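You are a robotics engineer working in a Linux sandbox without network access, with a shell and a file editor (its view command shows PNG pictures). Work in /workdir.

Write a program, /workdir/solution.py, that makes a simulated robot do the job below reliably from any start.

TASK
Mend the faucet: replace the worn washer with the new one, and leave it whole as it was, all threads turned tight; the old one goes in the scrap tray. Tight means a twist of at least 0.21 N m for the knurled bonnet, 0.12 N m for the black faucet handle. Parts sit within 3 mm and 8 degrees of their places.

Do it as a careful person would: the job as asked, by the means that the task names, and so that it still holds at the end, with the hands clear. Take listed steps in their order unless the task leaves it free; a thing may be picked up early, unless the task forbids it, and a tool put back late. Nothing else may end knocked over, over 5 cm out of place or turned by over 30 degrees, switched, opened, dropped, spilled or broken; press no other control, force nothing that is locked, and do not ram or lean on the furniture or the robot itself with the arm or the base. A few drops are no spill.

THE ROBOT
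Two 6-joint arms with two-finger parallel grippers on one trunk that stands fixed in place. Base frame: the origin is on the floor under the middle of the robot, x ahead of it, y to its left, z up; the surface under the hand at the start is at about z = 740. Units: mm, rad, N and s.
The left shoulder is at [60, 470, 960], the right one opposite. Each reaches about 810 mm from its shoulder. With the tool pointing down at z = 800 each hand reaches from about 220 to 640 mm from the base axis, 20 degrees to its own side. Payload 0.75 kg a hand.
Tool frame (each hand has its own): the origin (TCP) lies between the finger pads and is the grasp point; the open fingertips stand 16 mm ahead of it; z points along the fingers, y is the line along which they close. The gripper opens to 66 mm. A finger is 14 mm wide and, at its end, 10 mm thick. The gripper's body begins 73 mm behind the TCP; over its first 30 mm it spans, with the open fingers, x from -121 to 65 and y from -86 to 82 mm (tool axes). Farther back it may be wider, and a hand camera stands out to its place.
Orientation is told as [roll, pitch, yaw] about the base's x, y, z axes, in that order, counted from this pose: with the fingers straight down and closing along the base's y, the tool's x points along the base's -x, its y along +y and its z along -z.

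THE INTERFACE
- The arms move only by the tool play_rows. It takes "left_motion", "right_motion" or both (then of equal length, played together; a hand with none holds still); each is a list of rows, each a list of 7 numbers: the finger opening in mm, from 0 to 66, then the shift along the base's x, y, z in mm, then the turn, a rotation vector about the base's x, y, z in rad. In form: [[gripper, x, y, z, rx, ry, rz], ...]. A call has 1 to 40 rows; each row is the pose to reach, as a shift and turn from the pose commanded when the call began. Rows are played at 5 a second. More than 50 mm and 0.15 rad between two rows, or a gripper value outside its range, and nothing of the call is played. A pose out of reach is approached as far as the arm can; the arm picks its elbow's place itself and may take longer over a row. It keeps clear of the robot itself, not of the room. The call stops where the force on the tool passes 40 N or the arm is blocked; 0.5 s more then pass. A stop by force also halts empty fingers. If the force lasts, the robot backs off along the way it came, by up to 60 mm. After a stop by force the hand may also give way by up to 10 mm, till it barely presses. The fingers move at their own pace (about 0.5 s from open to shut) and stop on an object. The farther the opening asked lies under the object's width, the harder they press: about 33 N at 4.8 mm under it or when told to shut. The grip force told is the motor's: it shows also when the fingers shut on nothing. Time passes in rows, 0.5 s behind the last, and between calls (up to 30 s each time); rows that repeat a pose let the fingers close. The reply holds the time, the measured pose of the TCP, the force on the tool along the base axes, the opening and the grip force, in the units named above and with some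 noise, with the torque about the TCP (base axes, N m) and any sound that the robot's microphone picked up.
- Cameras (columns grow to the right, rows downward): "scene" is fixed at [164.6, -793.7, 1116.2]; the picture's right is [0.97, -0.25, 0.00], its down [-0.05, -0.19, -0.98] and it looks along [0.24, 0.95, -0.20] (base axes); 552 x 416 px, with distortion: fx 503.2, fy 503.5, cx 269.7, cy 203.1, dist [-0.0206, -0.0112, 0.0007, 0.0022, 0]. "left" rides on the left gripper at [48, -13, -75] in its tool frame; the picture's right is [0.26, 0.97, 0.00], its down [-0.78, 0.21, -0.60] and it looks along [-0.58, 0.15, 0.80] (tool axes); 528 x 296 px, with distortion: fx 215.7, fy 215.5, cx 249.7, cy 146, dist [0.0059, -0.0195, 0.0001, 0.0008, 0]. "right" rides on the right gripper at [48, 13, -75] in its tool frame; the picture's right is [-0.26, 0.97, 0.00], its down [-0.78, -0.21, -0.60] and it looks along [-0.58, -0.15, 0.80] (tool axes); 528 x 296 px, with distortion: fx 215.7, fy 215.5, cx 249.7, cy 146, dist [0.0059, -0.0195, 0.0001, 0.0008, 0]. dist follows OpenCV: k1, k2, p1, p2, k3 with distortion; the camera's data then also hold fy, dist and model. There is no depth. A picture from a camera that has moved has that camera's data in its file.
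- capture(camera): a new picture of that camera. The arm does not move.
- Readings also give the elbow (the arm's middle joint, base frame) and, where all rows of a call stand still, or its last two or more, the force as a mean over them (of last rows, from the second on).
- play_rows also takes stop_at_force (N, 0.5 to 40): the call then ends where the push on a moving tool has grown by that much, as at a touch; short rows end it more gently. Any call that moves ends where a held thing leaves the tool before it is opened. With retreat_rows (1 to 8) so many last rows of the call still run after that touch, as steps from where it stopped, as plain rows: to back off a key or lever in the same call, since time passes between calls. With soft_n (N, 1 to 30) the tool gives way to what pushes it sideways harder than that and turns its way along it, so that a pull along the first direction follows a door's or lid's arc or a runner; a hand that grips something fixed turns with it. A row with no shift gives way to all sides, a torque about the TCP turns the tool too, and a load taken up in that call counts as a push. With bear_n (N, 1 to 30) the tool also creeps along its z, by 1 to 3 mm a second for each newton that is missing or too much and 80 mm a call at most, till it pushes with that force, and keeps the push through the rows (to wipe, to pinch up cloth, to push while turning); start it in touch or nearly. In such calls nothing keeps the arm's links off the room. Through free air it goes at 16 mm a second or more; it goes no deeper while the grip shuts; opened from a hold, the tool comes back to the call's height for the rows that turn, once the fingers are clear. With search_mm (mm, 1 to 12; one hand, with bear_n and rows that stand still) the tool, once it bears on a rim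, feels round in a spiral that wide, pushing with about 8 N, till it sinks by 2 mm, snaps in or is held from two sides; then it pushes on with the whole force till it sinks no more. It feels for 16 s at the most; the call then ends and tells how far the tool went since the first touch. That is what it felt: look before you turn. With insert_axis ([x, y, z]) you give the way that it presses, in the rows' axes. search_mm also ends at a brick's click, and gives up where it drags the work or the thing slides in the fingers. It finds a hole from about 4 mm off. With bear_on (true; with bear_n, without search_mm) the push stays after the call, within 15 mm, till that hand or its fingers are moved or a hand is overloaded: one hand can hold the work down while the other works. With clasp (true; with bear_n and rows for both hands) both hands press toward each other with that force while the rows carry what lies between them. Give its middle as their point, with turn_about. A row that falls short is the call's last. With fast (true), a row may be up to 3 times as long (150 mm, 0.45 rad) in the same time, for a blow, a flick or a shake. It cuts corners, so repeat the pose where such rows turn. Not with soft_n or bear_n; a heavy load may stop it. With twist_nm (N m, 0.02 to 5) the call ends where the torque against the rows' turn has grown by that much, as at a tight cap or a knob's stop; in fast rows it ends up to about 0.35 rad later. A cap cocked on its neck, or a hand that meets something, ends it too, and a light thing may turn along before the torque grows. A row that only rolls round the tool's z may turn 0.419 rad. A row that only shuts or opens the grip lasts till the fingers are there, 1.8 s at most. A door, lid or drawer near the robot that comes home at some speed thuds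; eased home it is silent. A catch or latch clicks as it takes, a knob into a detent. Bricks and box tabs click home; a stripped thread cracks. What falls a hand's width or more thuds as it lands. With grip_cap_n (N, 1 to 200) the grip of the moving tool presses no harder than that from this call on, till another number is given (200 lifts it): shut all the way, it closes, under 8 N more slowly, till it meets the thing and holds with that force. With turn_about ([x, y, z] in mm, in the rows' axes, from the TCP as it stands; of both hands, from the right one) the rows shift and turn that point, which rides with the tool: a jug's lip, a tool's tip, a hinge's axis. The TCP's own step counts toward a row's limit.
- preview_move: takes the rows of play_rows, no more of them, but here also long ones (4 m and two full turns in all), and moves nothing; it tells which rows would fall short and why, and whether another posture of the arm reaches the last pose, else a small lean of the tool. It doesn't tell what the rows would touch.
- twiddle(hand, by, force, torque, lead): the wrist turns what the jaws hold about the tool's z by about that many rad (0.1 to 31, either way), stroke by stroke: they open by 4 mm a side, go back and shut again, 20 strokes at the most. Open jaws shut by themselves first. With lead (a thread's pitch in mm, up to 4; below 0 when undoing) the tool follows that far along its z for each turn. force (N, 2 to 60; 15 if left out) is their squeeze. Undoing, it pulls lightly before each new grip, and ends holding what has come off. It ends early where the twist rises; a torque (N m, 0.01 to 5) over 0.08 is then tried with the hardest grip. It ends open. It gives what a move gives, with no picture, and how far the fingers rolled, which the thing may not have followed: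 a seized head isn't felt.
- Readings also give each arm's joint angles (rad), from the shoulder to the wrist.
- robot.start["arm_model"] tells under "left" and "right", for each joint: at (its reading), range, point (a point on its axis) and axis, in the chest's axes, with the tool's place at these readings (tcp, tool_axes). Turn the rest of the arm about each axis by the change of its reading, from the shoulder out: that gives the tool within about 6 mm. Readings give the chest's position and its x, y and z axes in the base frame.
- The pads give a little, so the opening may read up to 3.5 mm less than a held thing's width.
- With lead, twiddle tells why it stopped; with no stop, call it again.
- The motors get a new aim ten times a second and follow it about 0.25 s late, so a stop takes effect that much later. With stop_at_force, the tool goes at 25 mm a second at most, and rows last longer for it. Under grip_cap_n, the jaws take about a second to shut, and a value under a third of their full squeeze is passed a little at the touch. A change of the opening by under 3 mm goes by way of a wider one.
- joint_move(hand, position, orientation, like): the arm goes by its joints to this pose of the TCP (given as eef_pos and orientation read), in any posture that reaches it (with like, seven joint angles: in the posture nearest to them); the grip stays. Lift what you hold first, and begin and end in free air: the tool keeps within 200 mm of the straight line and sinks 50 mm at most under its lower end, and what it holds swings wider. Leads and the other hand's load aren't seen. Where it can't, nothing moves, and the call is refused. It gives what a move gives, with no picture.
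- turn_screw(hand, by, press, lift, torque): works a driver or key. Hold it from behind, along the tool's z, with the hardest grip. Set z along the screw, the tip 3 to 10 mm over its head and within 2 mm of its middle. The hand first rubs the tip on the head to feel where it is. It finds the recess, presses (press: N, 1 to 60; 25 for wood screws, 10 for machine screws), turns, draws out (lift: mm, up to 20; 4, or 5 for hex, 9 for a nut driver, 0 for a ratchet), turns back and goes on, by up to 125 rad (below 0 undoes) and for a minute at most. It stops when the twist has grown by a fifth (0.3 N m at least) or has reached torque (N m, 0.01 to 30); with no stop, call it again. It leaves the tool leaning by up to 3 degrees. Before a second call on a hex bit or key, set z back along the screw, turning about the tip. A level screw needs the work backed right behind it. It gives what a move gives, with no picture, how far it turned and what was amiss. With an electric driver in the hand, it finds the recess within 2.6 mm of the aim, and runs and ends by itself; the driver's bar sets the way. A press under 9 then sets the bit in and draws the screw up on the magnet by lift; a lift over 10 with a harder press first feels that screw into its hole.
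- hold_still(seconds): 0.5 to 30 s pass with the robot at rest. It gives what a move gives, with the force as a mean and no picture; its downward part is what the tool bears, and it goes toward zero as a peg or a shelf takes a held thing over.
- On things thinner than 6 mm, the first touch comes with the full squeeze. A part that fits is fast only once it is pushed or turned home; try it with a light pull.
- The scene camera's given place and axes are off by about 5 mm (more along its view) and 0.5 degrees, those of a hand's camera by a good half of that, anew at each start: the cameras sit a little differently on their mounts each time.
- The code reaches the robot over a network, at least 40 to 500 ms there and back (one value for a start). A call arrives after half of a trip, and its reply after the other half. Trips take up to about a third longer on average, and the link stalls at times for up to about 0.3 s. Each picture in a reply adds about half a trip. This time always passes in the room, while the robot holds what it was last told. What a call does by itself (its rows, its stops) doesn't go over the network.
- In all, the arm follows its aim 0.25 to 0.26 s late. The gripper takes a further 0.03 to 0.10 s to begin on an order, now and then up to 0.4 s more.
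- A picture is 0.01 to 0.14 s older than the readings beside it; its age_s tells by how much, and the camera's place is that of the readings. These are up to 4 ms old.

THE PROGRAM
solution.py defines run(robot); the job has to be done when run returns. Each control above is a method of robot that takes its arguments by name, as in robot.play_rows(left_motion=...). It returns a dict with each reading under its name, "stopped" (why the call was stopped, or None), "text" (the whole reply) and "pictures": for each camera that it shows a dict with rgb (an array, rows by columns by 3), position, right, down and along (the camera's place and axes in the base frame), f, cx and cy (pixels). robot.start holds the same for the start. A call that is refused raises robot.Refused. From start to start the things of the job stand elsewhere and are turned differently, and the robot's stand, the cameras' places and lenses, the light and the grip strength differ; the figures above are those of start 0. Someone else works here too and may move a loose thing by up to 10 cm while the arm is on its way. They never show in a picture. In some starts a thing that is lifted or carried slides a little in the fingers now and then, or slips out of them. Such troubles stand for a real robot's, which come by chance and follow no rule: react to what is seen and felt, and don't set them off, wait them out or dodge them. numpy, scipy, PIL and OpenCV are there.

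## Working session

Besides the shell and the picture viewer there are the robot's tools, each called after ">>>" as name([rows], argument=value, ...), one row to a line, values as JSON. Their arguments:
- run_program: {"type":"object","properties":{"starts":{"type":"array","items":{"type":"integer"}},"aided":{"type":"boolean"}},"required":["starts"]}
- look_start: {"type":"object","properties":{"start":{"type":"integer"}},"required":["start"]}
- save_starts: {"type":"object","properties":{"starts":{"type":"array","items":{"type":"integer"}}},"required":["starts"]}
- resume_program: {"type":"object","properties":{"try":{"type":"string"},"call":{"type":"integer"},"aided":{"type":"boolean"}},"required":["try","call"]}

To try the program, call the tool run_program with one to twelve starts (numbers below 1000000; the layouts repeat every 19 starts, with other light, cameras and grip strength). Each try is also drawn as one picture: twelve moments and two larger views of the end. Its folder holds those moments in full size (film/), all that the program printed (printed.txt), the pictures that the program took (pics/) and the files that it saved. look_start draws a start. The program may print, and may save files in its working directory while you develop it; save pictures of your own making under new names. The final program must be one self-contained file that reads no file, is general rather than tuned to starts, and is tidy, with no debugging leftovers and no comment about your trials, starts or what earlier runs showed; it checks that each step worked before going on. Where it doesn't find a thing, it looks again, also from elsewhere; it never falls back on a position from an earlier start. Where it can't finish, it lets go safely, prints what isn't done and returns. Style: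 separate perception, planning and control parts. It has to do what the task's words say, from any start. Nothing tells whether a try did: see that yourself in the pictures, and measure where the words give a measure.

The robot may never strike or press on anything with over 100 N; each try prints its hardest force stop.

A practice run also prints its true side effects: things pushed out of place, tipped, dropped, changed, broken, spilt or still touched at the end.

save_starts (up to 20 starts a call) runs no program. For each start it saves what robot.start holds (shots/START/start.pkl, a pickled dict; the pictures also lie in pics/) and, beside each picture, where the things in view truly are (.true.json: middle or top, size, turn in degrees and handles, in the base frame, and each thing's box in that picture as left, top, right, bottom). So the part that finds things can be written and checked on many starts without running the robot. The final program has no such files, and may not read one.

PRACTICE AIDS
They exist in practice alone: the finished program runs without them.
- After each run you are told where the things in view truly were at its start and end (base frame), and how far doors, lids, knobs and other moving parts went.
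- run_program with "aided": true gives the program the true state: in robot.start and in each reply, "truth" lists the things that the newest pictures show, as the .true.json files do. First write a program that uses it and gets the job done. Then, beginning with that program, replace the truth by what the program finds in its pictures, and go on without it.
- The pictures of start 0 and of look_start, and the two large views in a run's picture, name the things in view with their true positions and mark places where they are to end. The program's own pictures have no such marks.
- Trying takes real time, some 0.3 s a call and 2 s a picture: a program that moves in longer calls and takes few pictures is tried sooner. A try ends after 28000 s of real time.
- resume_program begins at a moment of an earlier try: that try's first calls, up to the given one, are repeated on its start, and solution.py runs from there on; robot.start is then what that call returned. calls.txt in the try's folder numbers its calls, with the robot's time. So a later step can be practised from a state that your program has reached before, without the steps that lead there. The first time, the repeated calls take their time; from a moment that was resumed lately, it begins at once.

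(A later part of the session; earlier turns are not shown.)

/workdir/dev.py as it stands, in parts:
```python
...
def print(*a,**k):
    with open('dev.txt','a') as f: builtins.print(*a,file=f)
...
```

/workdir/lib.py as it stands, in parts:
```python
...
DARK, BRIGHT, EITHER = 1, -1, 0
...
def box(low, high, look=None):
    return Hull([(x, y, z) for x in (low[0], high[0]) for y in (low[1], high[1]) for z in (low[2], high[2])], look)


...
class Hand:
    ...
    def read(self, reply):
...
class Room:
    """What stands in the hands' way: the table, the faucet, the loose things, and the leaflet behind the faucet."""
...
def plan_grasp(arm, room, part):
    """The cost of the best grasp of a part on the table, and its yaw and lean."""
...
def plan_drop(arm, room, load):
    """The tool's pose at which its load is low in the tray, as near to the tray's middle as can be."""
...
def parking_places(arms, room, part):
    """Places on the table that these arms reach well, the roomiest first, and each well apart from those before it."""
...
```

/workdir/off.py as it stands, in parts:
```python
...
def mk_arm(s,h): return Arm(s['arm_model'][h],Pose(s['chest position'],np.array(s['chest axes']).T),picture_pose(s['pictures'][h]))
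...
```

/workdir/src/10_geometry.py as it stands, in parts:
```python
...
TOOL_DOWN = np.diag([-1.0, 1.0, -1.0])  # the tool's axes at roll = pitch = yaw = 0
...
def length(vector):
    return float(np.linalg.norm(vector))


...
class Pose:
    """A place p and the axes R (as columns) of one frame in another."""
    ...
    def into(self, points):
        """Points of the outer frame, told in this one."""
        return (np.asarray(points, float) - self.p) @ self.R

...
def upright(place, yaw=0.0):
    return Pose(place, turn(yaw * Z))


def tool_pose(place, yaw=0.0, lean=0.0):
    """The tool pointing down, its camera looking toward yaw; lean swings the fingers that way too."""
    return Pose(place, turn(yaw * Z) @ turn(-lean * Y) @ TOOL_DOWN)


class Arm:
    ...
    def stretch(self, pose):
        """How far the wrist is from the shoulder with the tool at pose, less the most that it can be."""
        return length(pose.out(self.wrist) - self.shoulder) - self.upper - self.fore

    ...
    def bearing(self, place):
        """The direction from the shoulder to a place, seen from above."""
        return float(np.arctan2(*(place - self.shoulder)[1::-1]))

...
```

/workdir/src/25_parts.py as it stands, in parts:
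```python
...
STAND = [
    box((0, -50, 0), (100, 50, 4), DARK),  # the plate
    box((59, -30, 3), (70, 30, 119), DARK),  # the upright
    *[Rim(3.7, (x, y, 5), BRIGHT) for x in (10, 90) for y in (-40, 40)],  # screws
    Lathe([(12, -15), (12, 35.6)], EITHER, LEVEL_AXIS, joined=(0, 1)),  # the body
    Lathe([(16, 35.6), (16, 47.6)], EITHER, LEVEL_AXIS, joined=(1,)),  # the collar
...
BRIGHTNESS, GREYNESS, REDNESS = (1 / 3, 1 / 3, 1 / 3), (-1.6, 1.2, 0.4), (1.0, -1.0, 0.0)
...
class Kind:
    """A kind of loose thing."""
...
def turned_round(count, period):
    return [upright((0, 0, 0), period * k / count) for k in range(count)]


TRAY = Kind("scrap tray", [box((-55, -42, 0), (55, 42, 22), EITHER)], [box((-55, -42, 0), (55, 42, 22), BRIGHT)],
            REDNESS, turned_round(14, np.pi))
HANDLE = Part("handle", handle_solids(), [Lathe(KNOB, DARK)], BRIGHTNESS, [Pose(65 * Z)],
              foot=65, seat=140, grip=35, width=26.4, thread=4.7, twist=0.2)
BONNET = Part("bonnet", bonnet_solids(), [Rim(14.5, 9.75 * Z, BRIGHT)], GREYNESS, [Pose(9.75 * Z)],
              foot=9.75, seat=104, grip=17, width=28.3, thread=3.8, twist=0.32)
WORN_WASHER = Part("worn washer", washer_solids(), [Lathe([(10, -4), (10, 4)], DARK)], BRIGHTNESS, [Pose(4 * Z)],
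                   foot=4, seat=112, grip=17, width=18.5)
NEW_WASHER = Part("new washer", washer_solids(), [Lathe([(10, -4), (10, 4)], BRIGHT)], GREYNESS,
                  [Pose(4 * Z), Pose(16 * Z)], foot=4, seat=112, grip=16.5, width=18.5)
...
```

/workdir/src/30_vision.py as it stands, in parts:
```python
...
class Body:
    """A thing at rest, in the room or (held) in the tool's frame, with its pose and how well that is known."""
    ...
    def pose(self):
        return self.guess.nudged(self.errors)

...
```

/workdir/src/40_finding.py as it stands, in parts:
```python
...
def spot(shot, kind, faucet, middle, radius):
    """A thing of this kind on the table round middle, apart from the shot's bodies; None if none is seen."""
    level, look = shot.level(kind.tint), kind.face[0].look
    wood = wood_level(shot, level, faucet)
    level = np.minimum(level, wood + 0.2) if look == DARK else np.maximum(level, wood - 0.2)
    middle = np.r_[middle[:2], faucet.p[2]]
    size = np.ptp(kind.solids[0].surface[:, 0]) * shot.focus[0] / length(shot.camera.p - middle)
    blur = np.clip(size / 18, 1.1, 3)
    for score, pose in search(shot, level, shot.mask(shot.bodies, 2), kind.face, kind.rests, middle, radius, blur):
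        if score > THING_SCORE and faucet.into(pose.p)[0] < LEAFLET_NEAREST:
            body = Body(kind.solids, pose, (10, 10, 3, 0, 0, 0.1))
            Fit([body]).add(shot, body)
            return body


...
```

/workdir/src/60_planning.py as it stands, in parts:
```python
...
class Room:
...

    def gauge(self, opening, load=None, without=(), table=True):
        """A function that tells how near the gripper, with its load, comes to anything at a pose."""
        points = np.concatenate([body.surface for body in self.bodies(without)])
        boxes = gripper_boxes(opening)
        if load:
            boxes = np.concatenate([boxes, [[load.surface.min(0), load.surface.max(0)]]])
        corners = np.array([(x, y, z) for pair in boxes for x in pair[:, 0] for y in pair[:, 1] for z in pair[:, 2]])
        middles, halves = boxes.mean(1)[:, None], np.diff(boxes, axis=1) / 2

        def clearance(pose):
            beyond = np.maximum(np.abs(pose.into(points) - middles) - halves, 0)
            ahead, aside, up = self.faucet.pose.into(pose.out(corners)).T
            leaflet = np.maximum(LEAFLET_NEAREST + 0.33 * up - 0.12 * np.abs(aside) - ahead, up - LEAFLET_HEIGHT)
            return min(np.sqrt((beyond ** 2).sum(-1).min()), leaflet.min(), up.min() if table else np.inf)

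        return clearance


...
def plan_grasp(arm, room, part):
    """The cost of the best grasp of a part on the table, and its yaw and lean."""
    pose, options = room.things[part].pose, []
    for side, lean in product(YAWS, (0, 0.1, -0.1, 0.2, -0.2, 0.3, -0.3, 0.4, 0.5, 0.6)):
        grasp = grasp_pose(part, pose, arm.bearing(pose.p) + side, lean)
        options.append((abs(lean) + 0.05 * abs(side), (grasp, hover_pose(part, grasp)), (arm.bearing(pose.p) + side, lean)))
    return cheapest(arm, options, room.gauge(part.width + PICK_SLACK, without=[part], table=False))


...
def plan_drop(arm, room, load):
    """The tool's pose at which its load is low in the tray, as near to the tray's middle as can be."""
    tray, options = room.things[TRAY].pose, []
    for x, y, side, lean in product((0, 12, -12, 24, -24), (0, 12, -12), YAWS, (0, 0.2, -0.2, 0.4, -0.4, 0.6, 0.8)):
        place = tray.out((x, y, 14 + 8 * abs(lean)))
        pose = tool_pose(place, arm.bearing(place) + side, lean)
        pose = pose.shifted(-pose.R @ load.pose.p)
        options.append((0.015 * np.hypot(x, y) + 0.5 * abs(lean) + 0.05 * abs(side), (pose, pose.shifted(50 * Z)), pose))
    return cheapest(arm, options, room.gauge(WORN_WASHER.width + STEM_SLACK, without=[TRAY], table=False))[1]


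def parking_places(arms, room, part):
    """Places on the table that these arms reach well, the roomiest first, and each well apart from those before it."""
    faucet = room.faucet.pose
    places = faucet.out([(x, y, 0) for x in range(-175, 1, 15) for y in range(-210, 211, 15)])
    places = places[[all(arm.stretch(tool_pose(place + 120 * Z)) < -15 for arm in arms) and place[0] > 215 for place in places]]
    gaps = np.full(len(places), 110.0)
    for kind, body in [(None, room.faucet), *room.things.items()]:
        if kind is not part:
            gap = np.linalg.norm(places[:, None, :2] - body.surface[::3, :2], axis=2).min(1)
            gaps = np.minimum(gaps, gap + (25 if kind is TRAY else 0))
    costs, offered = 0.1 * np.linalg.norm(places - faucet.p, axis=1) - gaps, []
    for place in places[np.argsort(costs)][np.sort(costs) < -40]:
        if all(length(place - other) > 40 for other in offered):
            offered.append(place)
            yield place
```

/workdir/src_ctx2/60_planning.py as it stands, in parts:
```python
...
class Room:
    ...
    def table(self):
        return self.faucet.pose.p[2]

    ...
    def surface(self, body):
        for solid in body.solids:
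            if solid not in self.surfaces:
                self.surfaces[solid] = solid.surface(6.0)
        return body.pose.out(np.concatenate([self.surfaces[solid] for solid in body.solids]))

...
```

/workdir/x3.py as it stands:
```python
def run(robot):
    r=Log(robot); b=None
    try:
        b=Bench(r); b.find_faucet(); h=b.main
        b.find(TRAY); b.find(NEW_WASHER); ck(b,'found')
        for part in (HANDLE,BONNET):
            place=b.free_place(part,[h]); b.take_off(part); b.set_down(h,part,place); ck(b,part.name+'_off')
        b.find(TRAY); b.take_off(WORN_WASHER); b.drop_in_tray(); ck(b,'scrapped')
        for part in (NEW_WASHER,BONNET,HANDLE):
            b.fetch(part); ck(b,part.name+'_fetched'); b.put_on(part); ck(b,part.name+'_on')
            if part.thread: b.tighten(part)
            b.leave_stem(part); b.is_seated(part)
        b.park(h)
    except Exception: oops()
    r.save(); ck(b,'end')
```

```bash
cd /workdir; cat > t14.py <<'E'
from off import *
import glob
for st in range(19):
    s0=pickle.load(open(f'shots/{st}/start.pkl','rb')); tr={}
    for f in glob.glob(f'shots/{st}/pics/*.true.json'):
        for t in json.load(open(f))['things']: tr[t['name']]=t
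    arms={h:mk_arm(s0,h) for h in('left','right')}
    F=np.r_[tr['knurled bonnet']['centre'][:2],740]; room=Room(Body(STAND,upright(F)))
    main=min(arms,key=lambda h:length(arms[h].shoulder-F)); A=arms[main]; t0=time.time()
    if 'scrap tray' not in tr or 'new washer' not in tr: print(st,'missing',list(tr)); continue
    room.things[TRAY]=Body(TRAY.solids,upright(np.r_[tr['scrap tray']['centre'][:2],740],np.radians(tr['scrap tray']['yaw'])))
    room.things[NEW_WASHER]=Body(NEW_WASHER.solids,upright(tr['new washer']['centre']))
    out=[]
    for part in (HANDLE,BONNET):
        p=next(parking_places([A],room,part),None); out.append((p-F)[:2].astype(int).tolist())
        room.things[part]=Body(part.solids,upright(p+part.foot*Z))
    load=Body(WORN_WASHER.solids,Pose((0,0,13),TOOL_DOWN),held=True); D=plan_drop(A,room,load)
    g={h:plan_grasp(arms[h],room,NEW_WASHER) for h in arms}
    rel=next(parking_places(list(arms.values()),room,NEW_WASHER),None)
    gate=tool_pose(F+(0,0,198),A.bearing(F))
    print(st,main[0],'gate %.0f'%A.stretch(gate),out,'relay',None if rel is None else (rel-F)[:2].astype(int).tolist(),'drop',None if D is None else (room.things[TRAY].pose.into(D.out((0,0,13))).round().astype(int).tolist(),round(np.pi-D.tilt,1)),
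      {h[0]:(round(c,2),ch and (round(ch[0]-arms[h].bearing(room.things[NEW_WASHER].pose.p),1),ch[1])) for h,(c,ch) in g.items()},[round(plan_grasp(A,room,p)[0],2) for p in(HANDLE,BONNET)],'%.0fs'%(time.time()-t0))
E
OMP_NUM_THREADS=1 python t14.py | sed 's/np.float64//g'
```

```text
0 r gate -7 [[-145, 60], [-175, -60]] relay [-100, -30] drop ([0, 0, 16], 0.2) {'l': ((0.0), ((0.0), 0)), 'r': (inf, None)} [(0.0), (0.08)] 1s
1 l gate -30 [[-115, -90], [-175, 165]] relay [-175, 0] drop ([0, 0, 19], 0.6) {'l': ((0.0), ((0.0), 0)), 'r': (inf, None)} [(0.0), (0.0)] 1s
2 r gate -45 [[-100, 105], [-115, -90]] relay [-175, 15] drop ([0, 0, 14], 0.0) {'l': ((0.02), ((-0.4), 0)), 'r': (inf, None)} [(0.0), (0.06)] 1s
3 missing ['new washer', 'knurled bonnet', 'black faucet handle', 'scrap', 'yellow pressure knob', 'blue relief valve', 'washer block', 'teal tap handle', 'valve rest']
4 r gate -46 [[-70, -135], [-145, 120]] relay [-70, 105] drop ([0, -12, 17], 0.4) {'l': ((0.02), ((-0.4), 0)), 'r': ((0.32), ((-0.4), 0.3))} [(0.04), (0.0)] 3s
5 r gate -80 [[-100, -105], [-100, 150]] relay [-160, 30] drop ([0, 0, 14], 0.0) {'l': ((0.51), ((-2.4), -0.3)), 'r': ((0.41), ((1.6), -0.3))} [(0.06), (0.0)] 1s
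6 r gate -10 [[-70, -135], [-160, 150]] relay None drop ([0, 0, 16], 0.2) {'l': ((0.0), ((0.0), 0)), 'r': ((0.5), ((0.0), 0.5))} [(0.02), (0.0)] 1s
7 r gate -45 [[-100, -105], [-130, 75]] relay [-175, -15] drop ([0, 0, 17], 0.4) {'l': ((0.06), ((1.2), 0)), 'r': ((0.42), ((2.4), -0.3))} [(0.06), (0.0)] 1s
8 r gate -10 [[-175, -30], [-175, 150]] relay [-115, 105] drop ([0, 0, 14], 0.0) {'l': ((0.42), ((0.4), 0.4)), 'r': ((0.18), ((1.6), -0.1))} [(0.0), (0.0)] 1s
9 r gate -13 [[-100, -105], [-115, 90]] relay [-175, 0] drop ([0, 0, 16], 0.2) {'l': ((0.4), ((-2.4), -0.1)), 'r': (inf, None)} [(0.06), (0.0)] 1s
10 r gate -13 [[-100, -105], [-145, 45]] relay [-70, 75] drop ([0, 0, 14], 0.0) {'l': ((0.0), ((0.0), 0)), 'r': ((0.3), ((0.0), 0.3))} [(0.06), (0.0)] 1s
11 r gate -46 [[-145, -45], [-145, -180]] relay [-100, 105] drop ([0, 0, 14], 0.0) {'l': ((0.02), ((0.0), 0)), 'r': ((0.0), ((0.0), 0))} [(0.02), (0.02)] 1s
12 r gate -7 [[-70, -135], [-175, -75]] relay [-175, 90] drop ([0, 0, 17], 0.4) {'l': ((0.84), ((0.4), 0.6)), 'r': (inf, None)} [(0.06), (0.02)] 4s
13 r gate -13 [[-100, -105], [-10, -195]] relay [-175, 120] drop ([0, 0, 14], 0.0) {'l': ((0.02), ((-0.4), 0)), 'r': (inf, None)} [(0.06), (0.04)] 1s
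14 r gate -113 [[-100, -105], [-145, 60]] relay [-55, 150] drop ([0, 0, 19], 0.6) {'l': ((0.2), ((-2.0), -0.1)), 'r': ((0.08), ((1.2), 0))} [(0.06), (0.0)] 1s
15 missing ['new washer', 'knurled bonnet', 'black faucet handle', 'scrap', 'washer block', 'yellow pressure knob']
16 r gate -7 [[-10, -165], [-160, 75]] relay [-175, -75] drop ([0, 0, 20], 0.8) {'l': ((0.0), ((0.0), 0)), 'r': (inf, None)} [(0.02), (0.0)] 2s
17 r gate -44 [[-145, -45], [-175, 75]] relay [-70, 105] drop ([0, 0, 17], 0.4) {'l': ((0.37), ((-1.6), 0)), 'r': ((0.2), ((1.2), -0.1))} [(0.02), (0.0)] 2s
18 r gate -10 [[-145, 45], [-175, -135]] relay [-175, 150] drop ([0, 0, 16], 0.2) {'l': ((0.0), ((0.0), 0)), 'r': ((0.2), ((0.0), 0.2))} [(0.0), (0.0)] 1s
```

```bash
cd /workdir; python - <<'E'
p='src/25_parts.py'; s=open(p).read()
a=s.index("TRAY = "); b=s.index("HANDLE = ")
s=s[:a]+'''TRAY_WALLS = [box((side * 52, -42, 0), (side * 55, 42, 22), EITHER) for side in (-1, 1)] + [
    box((-55, side * 39, 0), (55, side * 42, 22), EITHER) for side in (-1, 1)]
TRAY = Kind("scrap tray", TRAY_WALLS, [box((-55, -42, 0), (55, 42, 22), BRIGHT)], REDNESS, turned_round(14, np.pi))
'''+s[b:]
open(p,'w').write(s)
p='src/40_finding.py'; s=open(p).read()
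s=s.replace("size = np.ptp(kind.solids[0].surface[:, 0]) *","size = np.ptp(Body(kind.solids, Pose()).surface[:, 0]) *")
open(p,'w').write(s)
p='src/60_planning.py'; s=open(p).read()
s=s.replace('''    def gauge(self, opening, load=None, without=(), table=True):
        """A function that tells how near the gripper, with its load, comes to anything at a pose."""''','''    def gauge(self, opening, load=None, without=(), low=False):
        """A function that tells how near the gripper and its load come to anything; if low, they may touch the table."""''')
s=s.replace("leaflet.min(), up.min() if table else np.inf)","leaflet.min(), up[above_fingers].min() - 15 if low else up.min())")
s=s.replace("        middles, halves =","        above_fingers = corners[:, 2] < -60\n        middles, halves =")
s=s.replace("without=[TRAY], table=False","low=True").replace("table=False","low=True")
a=s.index("def parking_places")
s=s[:a]+'''def parking_places(arms, room, part):
    """Places on the table that these arms reach well, the roomiest first, and each well apart from those before it."""
    faucet = room.faucet.pose
    places = faucet.out([(x, y, 0) for x in range(-175, 1, 15) for y in range(-210, 211, 15)])
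    places = places[[all(arm.stretch(tool_pose(place + 100 * Z)) < -15 for arm in arms) for place in places]]
    gaps = np.full(len(places), 100.0)
    for kind, body in [(None, room.faucet), *room.things.items()]:
        if kind is not part:
            gap = np.linalg.norm(places[:, None, :2] - body.surface[::3, :2], axis=2).min(1)
            gaps = np.minimum(gaps, gap + (15 if kind in (TRAY, BONNET) else 0))
    between_hands = np.abs(places[:, 1]) < 70  # kept free for handing over, if there is a choice
    order, offered = np.argsort(0.1 * np.linalg.norm(places - faucet.p, axis=1) + 15 * between_hands - gaps), []
    for place in places[order][gaps[order] > 55]:
        if all(length(place - other) > 40 for other in offered):
            offered.append(place)
            yield place
'''
open(p,'w').write(s)
E
python build.py dev.py x3.py; OMP_NUM_THREADS=1 python t14.py | sed 's/np.float64//g' | cut -c1-110
```

```text
0 r gate -7 [[-145, 90], [-175, -60]] relay [-130, 0] drop ([0, 0, 14], 0.0) {'l': ((0.0), ((0.0), 0)), 'r': (
1 l gate -30 [[-145, -120], [-175, 165]] relay [-175, 30] drop ([0, 0, 17], 0.4) {'l': ((0.0), ((0.0), 0)), 'r
2 r gate -45 [[-115, -75], [-130, 135]] relay [-160, 30] drop ([0, 0, 14], 0.0) {'l': ((0.02), ((-0.4), 0)), '
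3 missing ['new washer', 'knurled bonnet', 'black faucet handle', 'scrap', 'yellow pressure knob', 'blue relie
4 r gate -46 [[-55, -135], [-175, -75]] relay [-175, 180] drop ([0, 0, 17], 0.4) {'l': ((0.02), ((-0.4), 0)), 
5 r gate -80 [[-100, -90], [-175, 0]] relay [-115, 180] drop ([0, 0, 14], 0.0) {'l': ((0.51), ((-2.4), -0.3)),
6 r gate -10 [[-55, -135], [-175, -135]] relay [-160, 150] drop ([0, 0, 16], 0.2) {'l': ((0.0), ((0.0), 0)), '
7 r gate -45 [[-100, -90], [-130, 135]] relay [-175, -15] drop ([0, 0, 14], 0.0) {'l': ((0.06), ((1.2), 0)), '
8 r gate -10 [[-175, -15], [-175, -210]] relay [-100, 105] drop ([0, 0, 14], 0.0) {'l': ((0.45), ((0.4), 0.4))
9 r gate -13 [[-100, -90], [-70, -210]] relay [-100, 90] drop ([0, 0, 16], 0.2) {'l': ((0.4), ((-2.4), -0.1)),
10 r gate -13 [[-100, -90], [-145, -195]] relay [-100, 90] drop ([0, 0, 14], 0.0) {'l': ((0.0), ((0.0), 0)), '
11 r gate -46 [[-130, -60], [-145, -180]] relay [-175, 180] drop ([0, 0, 14], 0.0) {'l': ((0.02), ((0.0), 0)),
12 r gate -7 [[-55, -135], [-175, -90]] relay [-175, 90] drop ([0, 0, 17], 0.4) {'l': ((0.84), ((0.4), 0.6)), 
13 r gate -13 [[-100, -90], [-10, -165]] relay [-175, 120] drop ([0, 0, 16], 0.2) {'l': ((0.02), ((-0.4), 0)),
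14 r gate -113 [[-100, -90], [-130, 60]] relay [-55, 135] drop ([0, 0, 17], 0.4) {'l': ((0.2), ((-2.0), -0.1))
15 missing ['new washer', 'knurled bonnet', 'black faucet handle', 'scrap', 'washer block', 'yellow pressure k
16 r gate -7 [[-10, -150], [-145, 90]] relay [-175, -75] drop ([-12, 0, 17], 0.4) {'l': ((0.0), ((0.0), 0)), '
17 r gate -44 [[-145, -15], [-130, -135]] relay [-130, 135] drop ([0, 0, 17], 0.4) {'l': ((0.37), ((-1.6), 0))
18 r gate -10 [[-145, 15], [-175, -135]] relay [-130, 135] drop ([0, 0, 16], 0.2) {'l': ((0.0), ((0.0), 0)), '
```

>>> run_program(starts=[0,1,2,5,9,11], aided=true)

```text
start 0: the program ran to its end; ended at 216 s after 73 calls; force stops 0; side effects: bf handle is still touched; picture: runs/012_start0/film.png
truly, at the start (base frame, mm): new washer middle [317.0, 173.0, 756.0], turned -67.0 degrees; knurled bonnet middle [400.0, -10.0, 854.0], turned -90.0 degrees; black faucet handle middle [400.0, -10.0, 917.0], turned -90.0 degrees; scrap top [375.0, -119.0, 744.0], turned -60.0 degrees; washer block middle [317.0, 173.0, 749.0], turned -67.0 degrees; scrap tray middle [375.0, -119.0, 751.0], turned -60.0 degrees
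truly, at the end (base frame, mm): new washer middle [317.0, 173.0, 756.0], turned -67.0 degrees; knurled bonnet middle [400.0, -10.0, 854.0], turned -90.0 degrees; black faucet handle middle [285.0, 65.0, 820.0], turned -58.0 degrees; scrap top [375.0, -119.0, 744.0], turned -60.0 degrees; washer block middle [317.0, 173.0, 749.0], turned -67.0 degrees; scrap tray middle [375.0, -119.0, 751.0], turned -60.0 degrees; teal tap handle middle [260.0, 480.0, 767.0], turned 90.0 degrees; blue relief valve middle [370.0, 380.0, 754.0], turned 90.0 degrees; valve rest middle [370.0, 380.0, 745.0], turned -90.0 degrees; yellow pressure knob middle [260.0, 395.0, 747.0], turned 90.0 degrees; keg lid middle [370.0, 470.0, 749.0], turned 90.0 degrees; grey gas regulator middle [485.0, 385.0, 772.0], turned -90.0 degrees; black beer tap middle [474.0, 470.0, 772.0], turned -90.0 degrees; leaflet middle [710.0, 21.0, 873.0], turned -85.0 degrees; mini keg middle [400.0, 650.0, 843.0], turned -90.0 degrees
line 1400, in set_down
    hand.settle(pose.shifted(10 * Z), 1.5)
    ~~~~~~~~~~~^^^^^^^^^^^^^^^^^^^^^^^^^^^
  File "solution.py", line 1002, in settle
    self.glide(pose)
    ~~~~~~~~~~^^^^^^
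  File "solution.py", line 978, in glide
    self.follow([self.angles_for(start.nudged(step * (k + 1) / count)) for k in range(count)], **options)
                 ~~~~~~~~~~~~~~~^^^^^^^^^^^^^^^^^^^^^^^^^^^^^^^^^^^^^^
  File "solution.py", line 971, in angles_for
    raise Trouble(f"the {self.side} hand does not reach {pose.p.round()}")
<run_path>.Trouble: the right hand does not reach [271.  74. 784.]

start 1: the program ran to its end; ended at 298 s after 109 calls; force stops 1, the hardest at 40 N; side effects: bf bonnet is still touched; picture: runs/012_start1/film.png
truly, at the start (base frame, mm): new washer middle [358.0, 221.0, 756.0], turned -102.0 degrees; knurled bonnet middle [400.0, 40.0, 854.0], turned -90.0 degrees; black faucet handle middle [400.0, 40.0, 917.0], turned -90.0 degrees; scrap top [335.0, 91.0, 744.0], turned -91.0 degrees; scrap tray middle [335.0, 91.0, 751.0], turned -91.0 degrees; washer block middle [358.0, 221.0, 749.0], turned -102.0 degrees
truly, at the end (base frame, mm): new washer middle [358.0, 221.0, 756.0], turned -102.0 degrees; knurled bonnet middle [396.0, 45.0, 905.0], turned 93.0 degrees; black faucet handle middle [255.0, -79.0, 777.0], turned -89.0 degrees; worn washer middle [400.0, 40.0, 856.0], turned -90.0 degrees; scrap top [335.0, 91.0, 744.0], turned -91.0 degrees; scrap tray middle [335.0, 91.0, 751.0], turned -91.0 degrees; washer block middle [358.0, 221.0, 749.0], turned -102.0 degrees; leaflet middle [684.0, 7.0, 873.0], turned -101.0 degrees; blue relief valve middle [370.0, 430.0, 754.0], turned 90.0 degrees; valve rest middle [370.0, 430.0, 745.0], turned -90.0 degrees; grey gas regulator middle [485.0, 435.0, 772.0], turned -90.0 degrees
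78, in glide
    self.follow([self.angles_for(start.nudged(step * (k + 1) / count)) for k in range(count)], **options)
    ~~~~~~~~~~~^^^^^^^^^^^^^^^^^^^^^^^^^^^^^^^^^^^^^^^^^^^^^^^^^^^^^^^^^^^^^^^^^^^^^^^^^^^^^^^^^^^^^^^^^^
  File "solution.py", line 964, in follow
    self.play(commands + [commands[-1]] * 2 + [self.bands.command(path[-1])] * ease)
    ~~~~~~~~~^^^^^^^^^^^^^^^^^^^^^^^^^^^^^^^^^^^^^^^^^^^^^^^^^^^^^^^^^^^^^^^^^^^^^^^
  File "solution.py", line 955, in play
    raise Trouble(f"the {self.side} hand has run into something")
<run_path>.Trouble: the left hand has run into something

start 2: the program ran to its end; ended at 666 s after 270 calls; force stops 1, the hardest at 40 N; side effects: mk valve tipped; mk valve was pushed out of place; picture: runs/012_start2/film.png
truly, at the start (base frame, mm): new washer middle [392.0, 129.0, 756.0], turned -70.0 degrees; knurled bonnet middle [400.0, -60.0, 854.0], turned -90.0 degrees; black faucet handle middle [400.0, -60.0, 917.0], turned -90.0 degrees; scrap top [421.0, -227.0, 744.0], turned -86.0 degrees; washer block middle [392.0, 129.0, 749.0], turned -70.0 degrees; scrap tray middle [421.0, -227.0, 751.0], turned -86.0 degrees; blue relief valve middle [370.0, 330.0, 754.0], turned 90.0 degrees; yellow pressure knob middle [260.0, 345.0, 747.0], turned 90.0 degrees; valve rest middle [370.0, 330.0, 745.0], turned -90.0 degrees
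truly, at the end (base frame, mm): new washer middle [244.0, -41.0, 744.0], turned 34.0 degrees; knurled bonnet middle [269.0, 77.0, 750.0], turned -54.0 degrees; black faucet handle middle [285.0, -134.0, 777.0], turned -20.0 degrees; worn washer middle [426.0, -226.0, 748.0], turned 28.0 degrees; scrap top [421.0, -227.0, 744.0], turned -86.0 degrees; blue relief valve middle [245.0, 0.0, 750.0], turned -79.0 degrees; washer block middle [396.0, 132.0, 749.0], turned -70.0 degrees; scrap tray middle [421.0, -227.0, 751.0], turned -86.0 degrees; keg lid middle [370.0, 420.0, 749.0], turned 90.0 degrees; valve rest middle [370.0, 339.0, 745.0], turned -90.0 degrees; grey gas regulator middle [485.0, 335.0, 772.0], turned -90.0 degrees; leaflet middle [634.0, -43.0, 873.0], turned -77.0 degrees; black beer tap middle [474.0, 420.0, 772.0], turned -90.0 degrees; mini keg middle [400.0, 600.0, 843.0], turned -90.0 degrees
k (most recent call last):
  File "solution.py", line 1675, in run
    b.fetch(part); ck(b,part.name+'_fetched'); b.put_on(part); ck(b,part.name+'_on')
    ~~~~~~~^^^^^^
  File "solution.py", line 1632, in g
    try: v=f(*a,**k)
           ~^^^^^^^^
  File "solution.py", line 1413, in fetch
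    return self.pick(hand, part)
           ~~~~~~~~~^^^^^^^^^^^^
  File "solution.py", line 1632, in g
    try: v=f(*a,**k)
           ~^^^^^^^^
  File "solution.py", line 1387, in pick
    raise Trouble(f"the fingers have missed the {part.name}")
<run_path>.Trouble: the fingers have missed the new washer

start 5: the program ran to its end; ended at 518 s after 183 calls; force stops 0; side effects: none; picture: runs/012_start5/film.png
truly, at the start (base frame, mm): new washer middle [330.0, -78.0, 756.0], turned -109.0 degrees; knurled bonnet middle [400.0, -110.0, 854.0], turned -90.0 degrees; black faucet handle middle [400.0, -110.0, 917.0], turned -90.0 degrees; scrap top [433.0, -303.0, 744.0], turned -61.0 degrees; mini keg middle [400.0, 550.0, 843.0], turned -90.0 degrees; black beer tap middle [474.0, 370.0, 772.0], turned -90.0 degrees; keg lid middle [370.0, 370.0, 749.0], turned 90.0 degrees; teal tap handle middle [260.0, 380.0, 767.0], turned 90.0 degrees; leaflet middle [724.0, 550.0, 973.0], turned -90.0 degrees; scrap tray middle [433.0, -303.0, 751.0], turned -61.0 degrees; grey gas regulator middle [485.0, 285.0, 772.0], turned -90.0 degrees; blue relief valve middle [370.0, 280.0, 754.0], turned 90.0 degrees; valve rest middle [370.0, 280.0, 745.0], turned -90.0 degrees; washer block middle [330.0, -78.0, 749.0], turned -109.0 degrees; leaflet riser middle [725.0, 550.0, 790.0], turned -90.0 degrees
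truly, at the end (base frame, mm): knurled bonnet middle [227.0, -104.0, 750.0], turned -16.0 degrees; black faucet handle middle [301.0, -200.0, 777.0], turned -4.0 degrees; worn washer middle [438.0, -302.0, 748.0], turned -67.0 degrees; scrap top [433.0, -303.0, 744.0], turned -61.0 degrees; scrap tray middle [433.0, -303.0, 751.0], turned -61.0 degrees; washer block middle [330.0, -79.0, 749.0], turned -109.0 degrees; teal tap handle middle [260.0, 380.0, 767.0], turned 90.0 degrees; leaflet middle [662.0, -111.0, 873.0], turned -105.0 degrees; keg lid middle [370.0, 370.0, 749.0], turned 90.0 degrees; blue relief valve middle [370.0, 280.0, 754.0], turned 90.0 degrees; mini keg middle [400.0, 550.0, 843.0], turned -90.0 degrees; valve rest middle [370.0, 280.0, 745.0], turned -90.0 degrees; black beer tap middle [474.0, 370.0, 772.0], turned -90.0 degrees; grey gas regulator middle [485.0, 285.0, 772.0], turned -90.0 degrees
k (most recent call last):
  File "solution.py", line 1675, in run
    b.fetch(part); ck(b,part.name+'_fetched'); b.put_on(part); ck(b,part.name+'_on')
    ~~~~~~~^^^^^^
  File "solution.py", line 1632, in g
    try: v=f(*a,**k)
           ~^^^^^^^^
  File "solution.py", line 1413, in fetch
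    return self.pick(hand, part)
           ~~~~~~~~~^^^^^^^^^^^^
  File "solution.py", line 1632, in g
    try: v=f(*a,**k)
           ~^^^^^^^^
  File "solution.py", line 1379, in pick
    raise Trouble(f"the {part.name} is no longer where it was")
<run_path>.Trouble: the bonnet is no longer where it was

start 9: the program ran to its end; ended at 604 s after 195 calls; force stops 0; side effects: mk valve was pushed out of place; picture: runs/012_start9/film.png
truly, at the start (base frame, mm): new washer middle [503.0, 69.0, 756.0], turned -77.0 degrees; knurled bonnet middle [450.0, -60.0, 854.0], turned -90.0 degrees; black faucet handle middle [450.0, -60.0, 917.0], turned -90.0 degrees; scrap top [511.0, -236.0, 744.0], turned -64.0 degrees; washer block middle [503.0, 69.0, 749.0], turned -77.0 degrees; scrap tray middle [511.0, -236.0, 751.0], turned -64.0 degrees; yellow pressure knob middle [310.0, 345.0, 747.0], turned 90.0 degrees; blue relief valve middle [420.0, 330.0, 754.0], turned 90.0 degrees
truly, at the end (base frame, mm): new washer middle [503.0, 69.0, 756.0], turned -77.0 degrees; knurled bonnet middle [376.0, -270.0, 750.0], turned -87.0 degrees; black faucet handle middle [350.0, -149.0, 777.0], turned 4.0 degrees; worn washer middle [512.0, -235.0, 748.0], turned 28.0 degrees; scrap top [511.0, -236.0, 744.0], turned -64.0 degrees; blue relief valve middle [336.0, 46.0, 750.0], turned -157.0 degrees; washer block middle [503.0, 69.0, 749.0], turned -77.0 degrees; valve rest middle [420.0, 330.0, 745.0], turned -90.0 degrees; yellow pressure knob middle [310.0, 345.0, 747.0], turned 90.0 degrees; scrap tray middle [511.0, -236.0, 751.0], turned -64.0 degrees; grey gas regulator middle [535.0, 335.0, 772.0], turned -90.0 degrees; keg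 lid middle [420.0, 420.0, 749.0], turned 90.0 degrees; leaflet middle [742.0, -64.0, 873.0], turned -87.0 degrees; black beer tap middle [524.0, 420.0, 772.0], turned -90.0 degrees
 1253, in travel
    hand.follow(route(hand.arm, hand.angles, goal, self.room.gauge(hand.opening, hand.load, without), margin))
    ~~~~~~~~~~~^^^^^^^^^^^^^^^^^^^^^^^^^^^^^^^^^^^^^^^^^^^^^^^^^^^^^^^^^^^^^^^^^^^^^^^^^^^^^^^^^^^^^^^^^^^^^^^
  File "solution.py", line 964, in follow
    self.play(commands + [commands[-1]] * 2 + [self.bands.command(path[-1])] * ease)
    ~~~~~~~~~^^^^^^^^^^^^^^^^^^^^^^^^^^^^^^^^^^^^^^^^^^^^^^^^^^^^^^^^^^^^^^^^^^^^^^^
  File "solution.py", line 953, in play
    raise Slipped("it has slipped out of the fingers")
<run_path>.Slipped: it has slipped out of the fingers

start 11: the program ran to its end; ended at 445 s after 181 calls; force stops 0; side effects: bf washer is still touched; picture: runs/012_start11/film.png
truly, at the start (base frame, mm): new washer middle [296.0, -13.0, 756.0], turned -89.0 degrees; knurled bonnet middle [450.0, -110.0, 854.0], turned -90.0 degrees; black faucet handle middle [450.0, -110.0, 917.0], turned -90.0 degrees; scrap top [441.0, -271.0, 744.0], turned -61.0 degrees; mini keg middle [450.0, 550.0, 843.0], turned -90.0 degrees; teal tap handle middle [310.0, 380.0, 767.0], turned 90.0 degrees; keg lid middle [420.0, 370.0, 749.0], turned 90.0 degrees; black beer tap middle [524.0, 370.0, 772.0], turned -90.0 degrees; scrap tray middle [441.0, -271.0, 751.0], turned -61.0 degrees; blue relief valve middle [420.0, 280.0, 754.0], turned 90.0 degrees; yellow pressure knob middle [310.0, 295.0, 747.0], turned 90.0 degrees; valve rest middle [420.0, 280.0, 745.0], turned -90.0 degrees; grey gas regulator middle [535.0, 285.0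, 772.0], turned -90.0 degrees; leaflet middle [774.0, 550.0, 973.0], turned -90.0 degrees; washer block middle [296.0, -13.0, 749.0], turned -89.0 degrees
truly, at the end (base frame, mm): new washer middle [410.0, -146.0, 909.0], turned -108.0 degrees; knurled bonnet middle [306.0, -288.0, 750.0], turned -107.0 degrees; black faucet handle middle [321.0, -170.0, 777.0], turned -21.0 degrees; worn washer middle [443.0, -268.0, 748.0], turned -128.0 degrees; scrap top [441.0, -271.0, 744.0], turned -61.0 degrees; scrap tray middle [441.0, -271.0, 751.0], turned -61.0 degrees; washer block middle [296.0, -13.0, 749.0], turned -89.0 degrees; teal tap handle middle [310.0, 380.0, 767.0], turned 90.0 degrees; leaflet middle [712.0, -16.0, 873.0], turned -107.0 degrees; yellow pressure knob middle [310.0, 295.0, 747.0], turned 90.0 degrees; keg lid middle [420.0, 370.0, 749.0], turned 90.0 degrees; blue relief valve middle [420.0, 280.0, 754.0], turned 90.0 degrees; valve rest middle [420.0, 280.0, 745.0], turned -90.0 degrees; mini keg middle [450.0, 550.0, 843.0], turned -90.0 degrees; black beer tap middle [524.0, 370.0, 772.0], turned -90.0 degrees; grey gas regulator middle [535.0, 285.0, 772.0], turned -90.0 degrees
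^
  File "solution.py", line 1632, in g
    try: v=f(*a,**k)
           ~^^^^^^^^
  File "solution.py", line 1517, in put_on
    hand.glide(at(STEM_TOP + 7))
    ~~~~~~~~~~^^^^^^^^^^^^^^^^^^
  File "solution.py", line 978, in glide
    self.follow([self.angles_for(start.nudged(step * (k + 1) / count)) for k in range(count)], **options)
                 ~~~~~~~~~~~~~~~^^^^^^^^^^^^^^^^^^^^^^^^^^^^^^^^^^^^^^
  File "solution.py", line 971, in angles_for
    raise Trouble(f"the {self.side} hand does not reach {pose.p.round()}")
<run_path>.Trouble: the right hand does not reach [ 440. -121.  923.]
```

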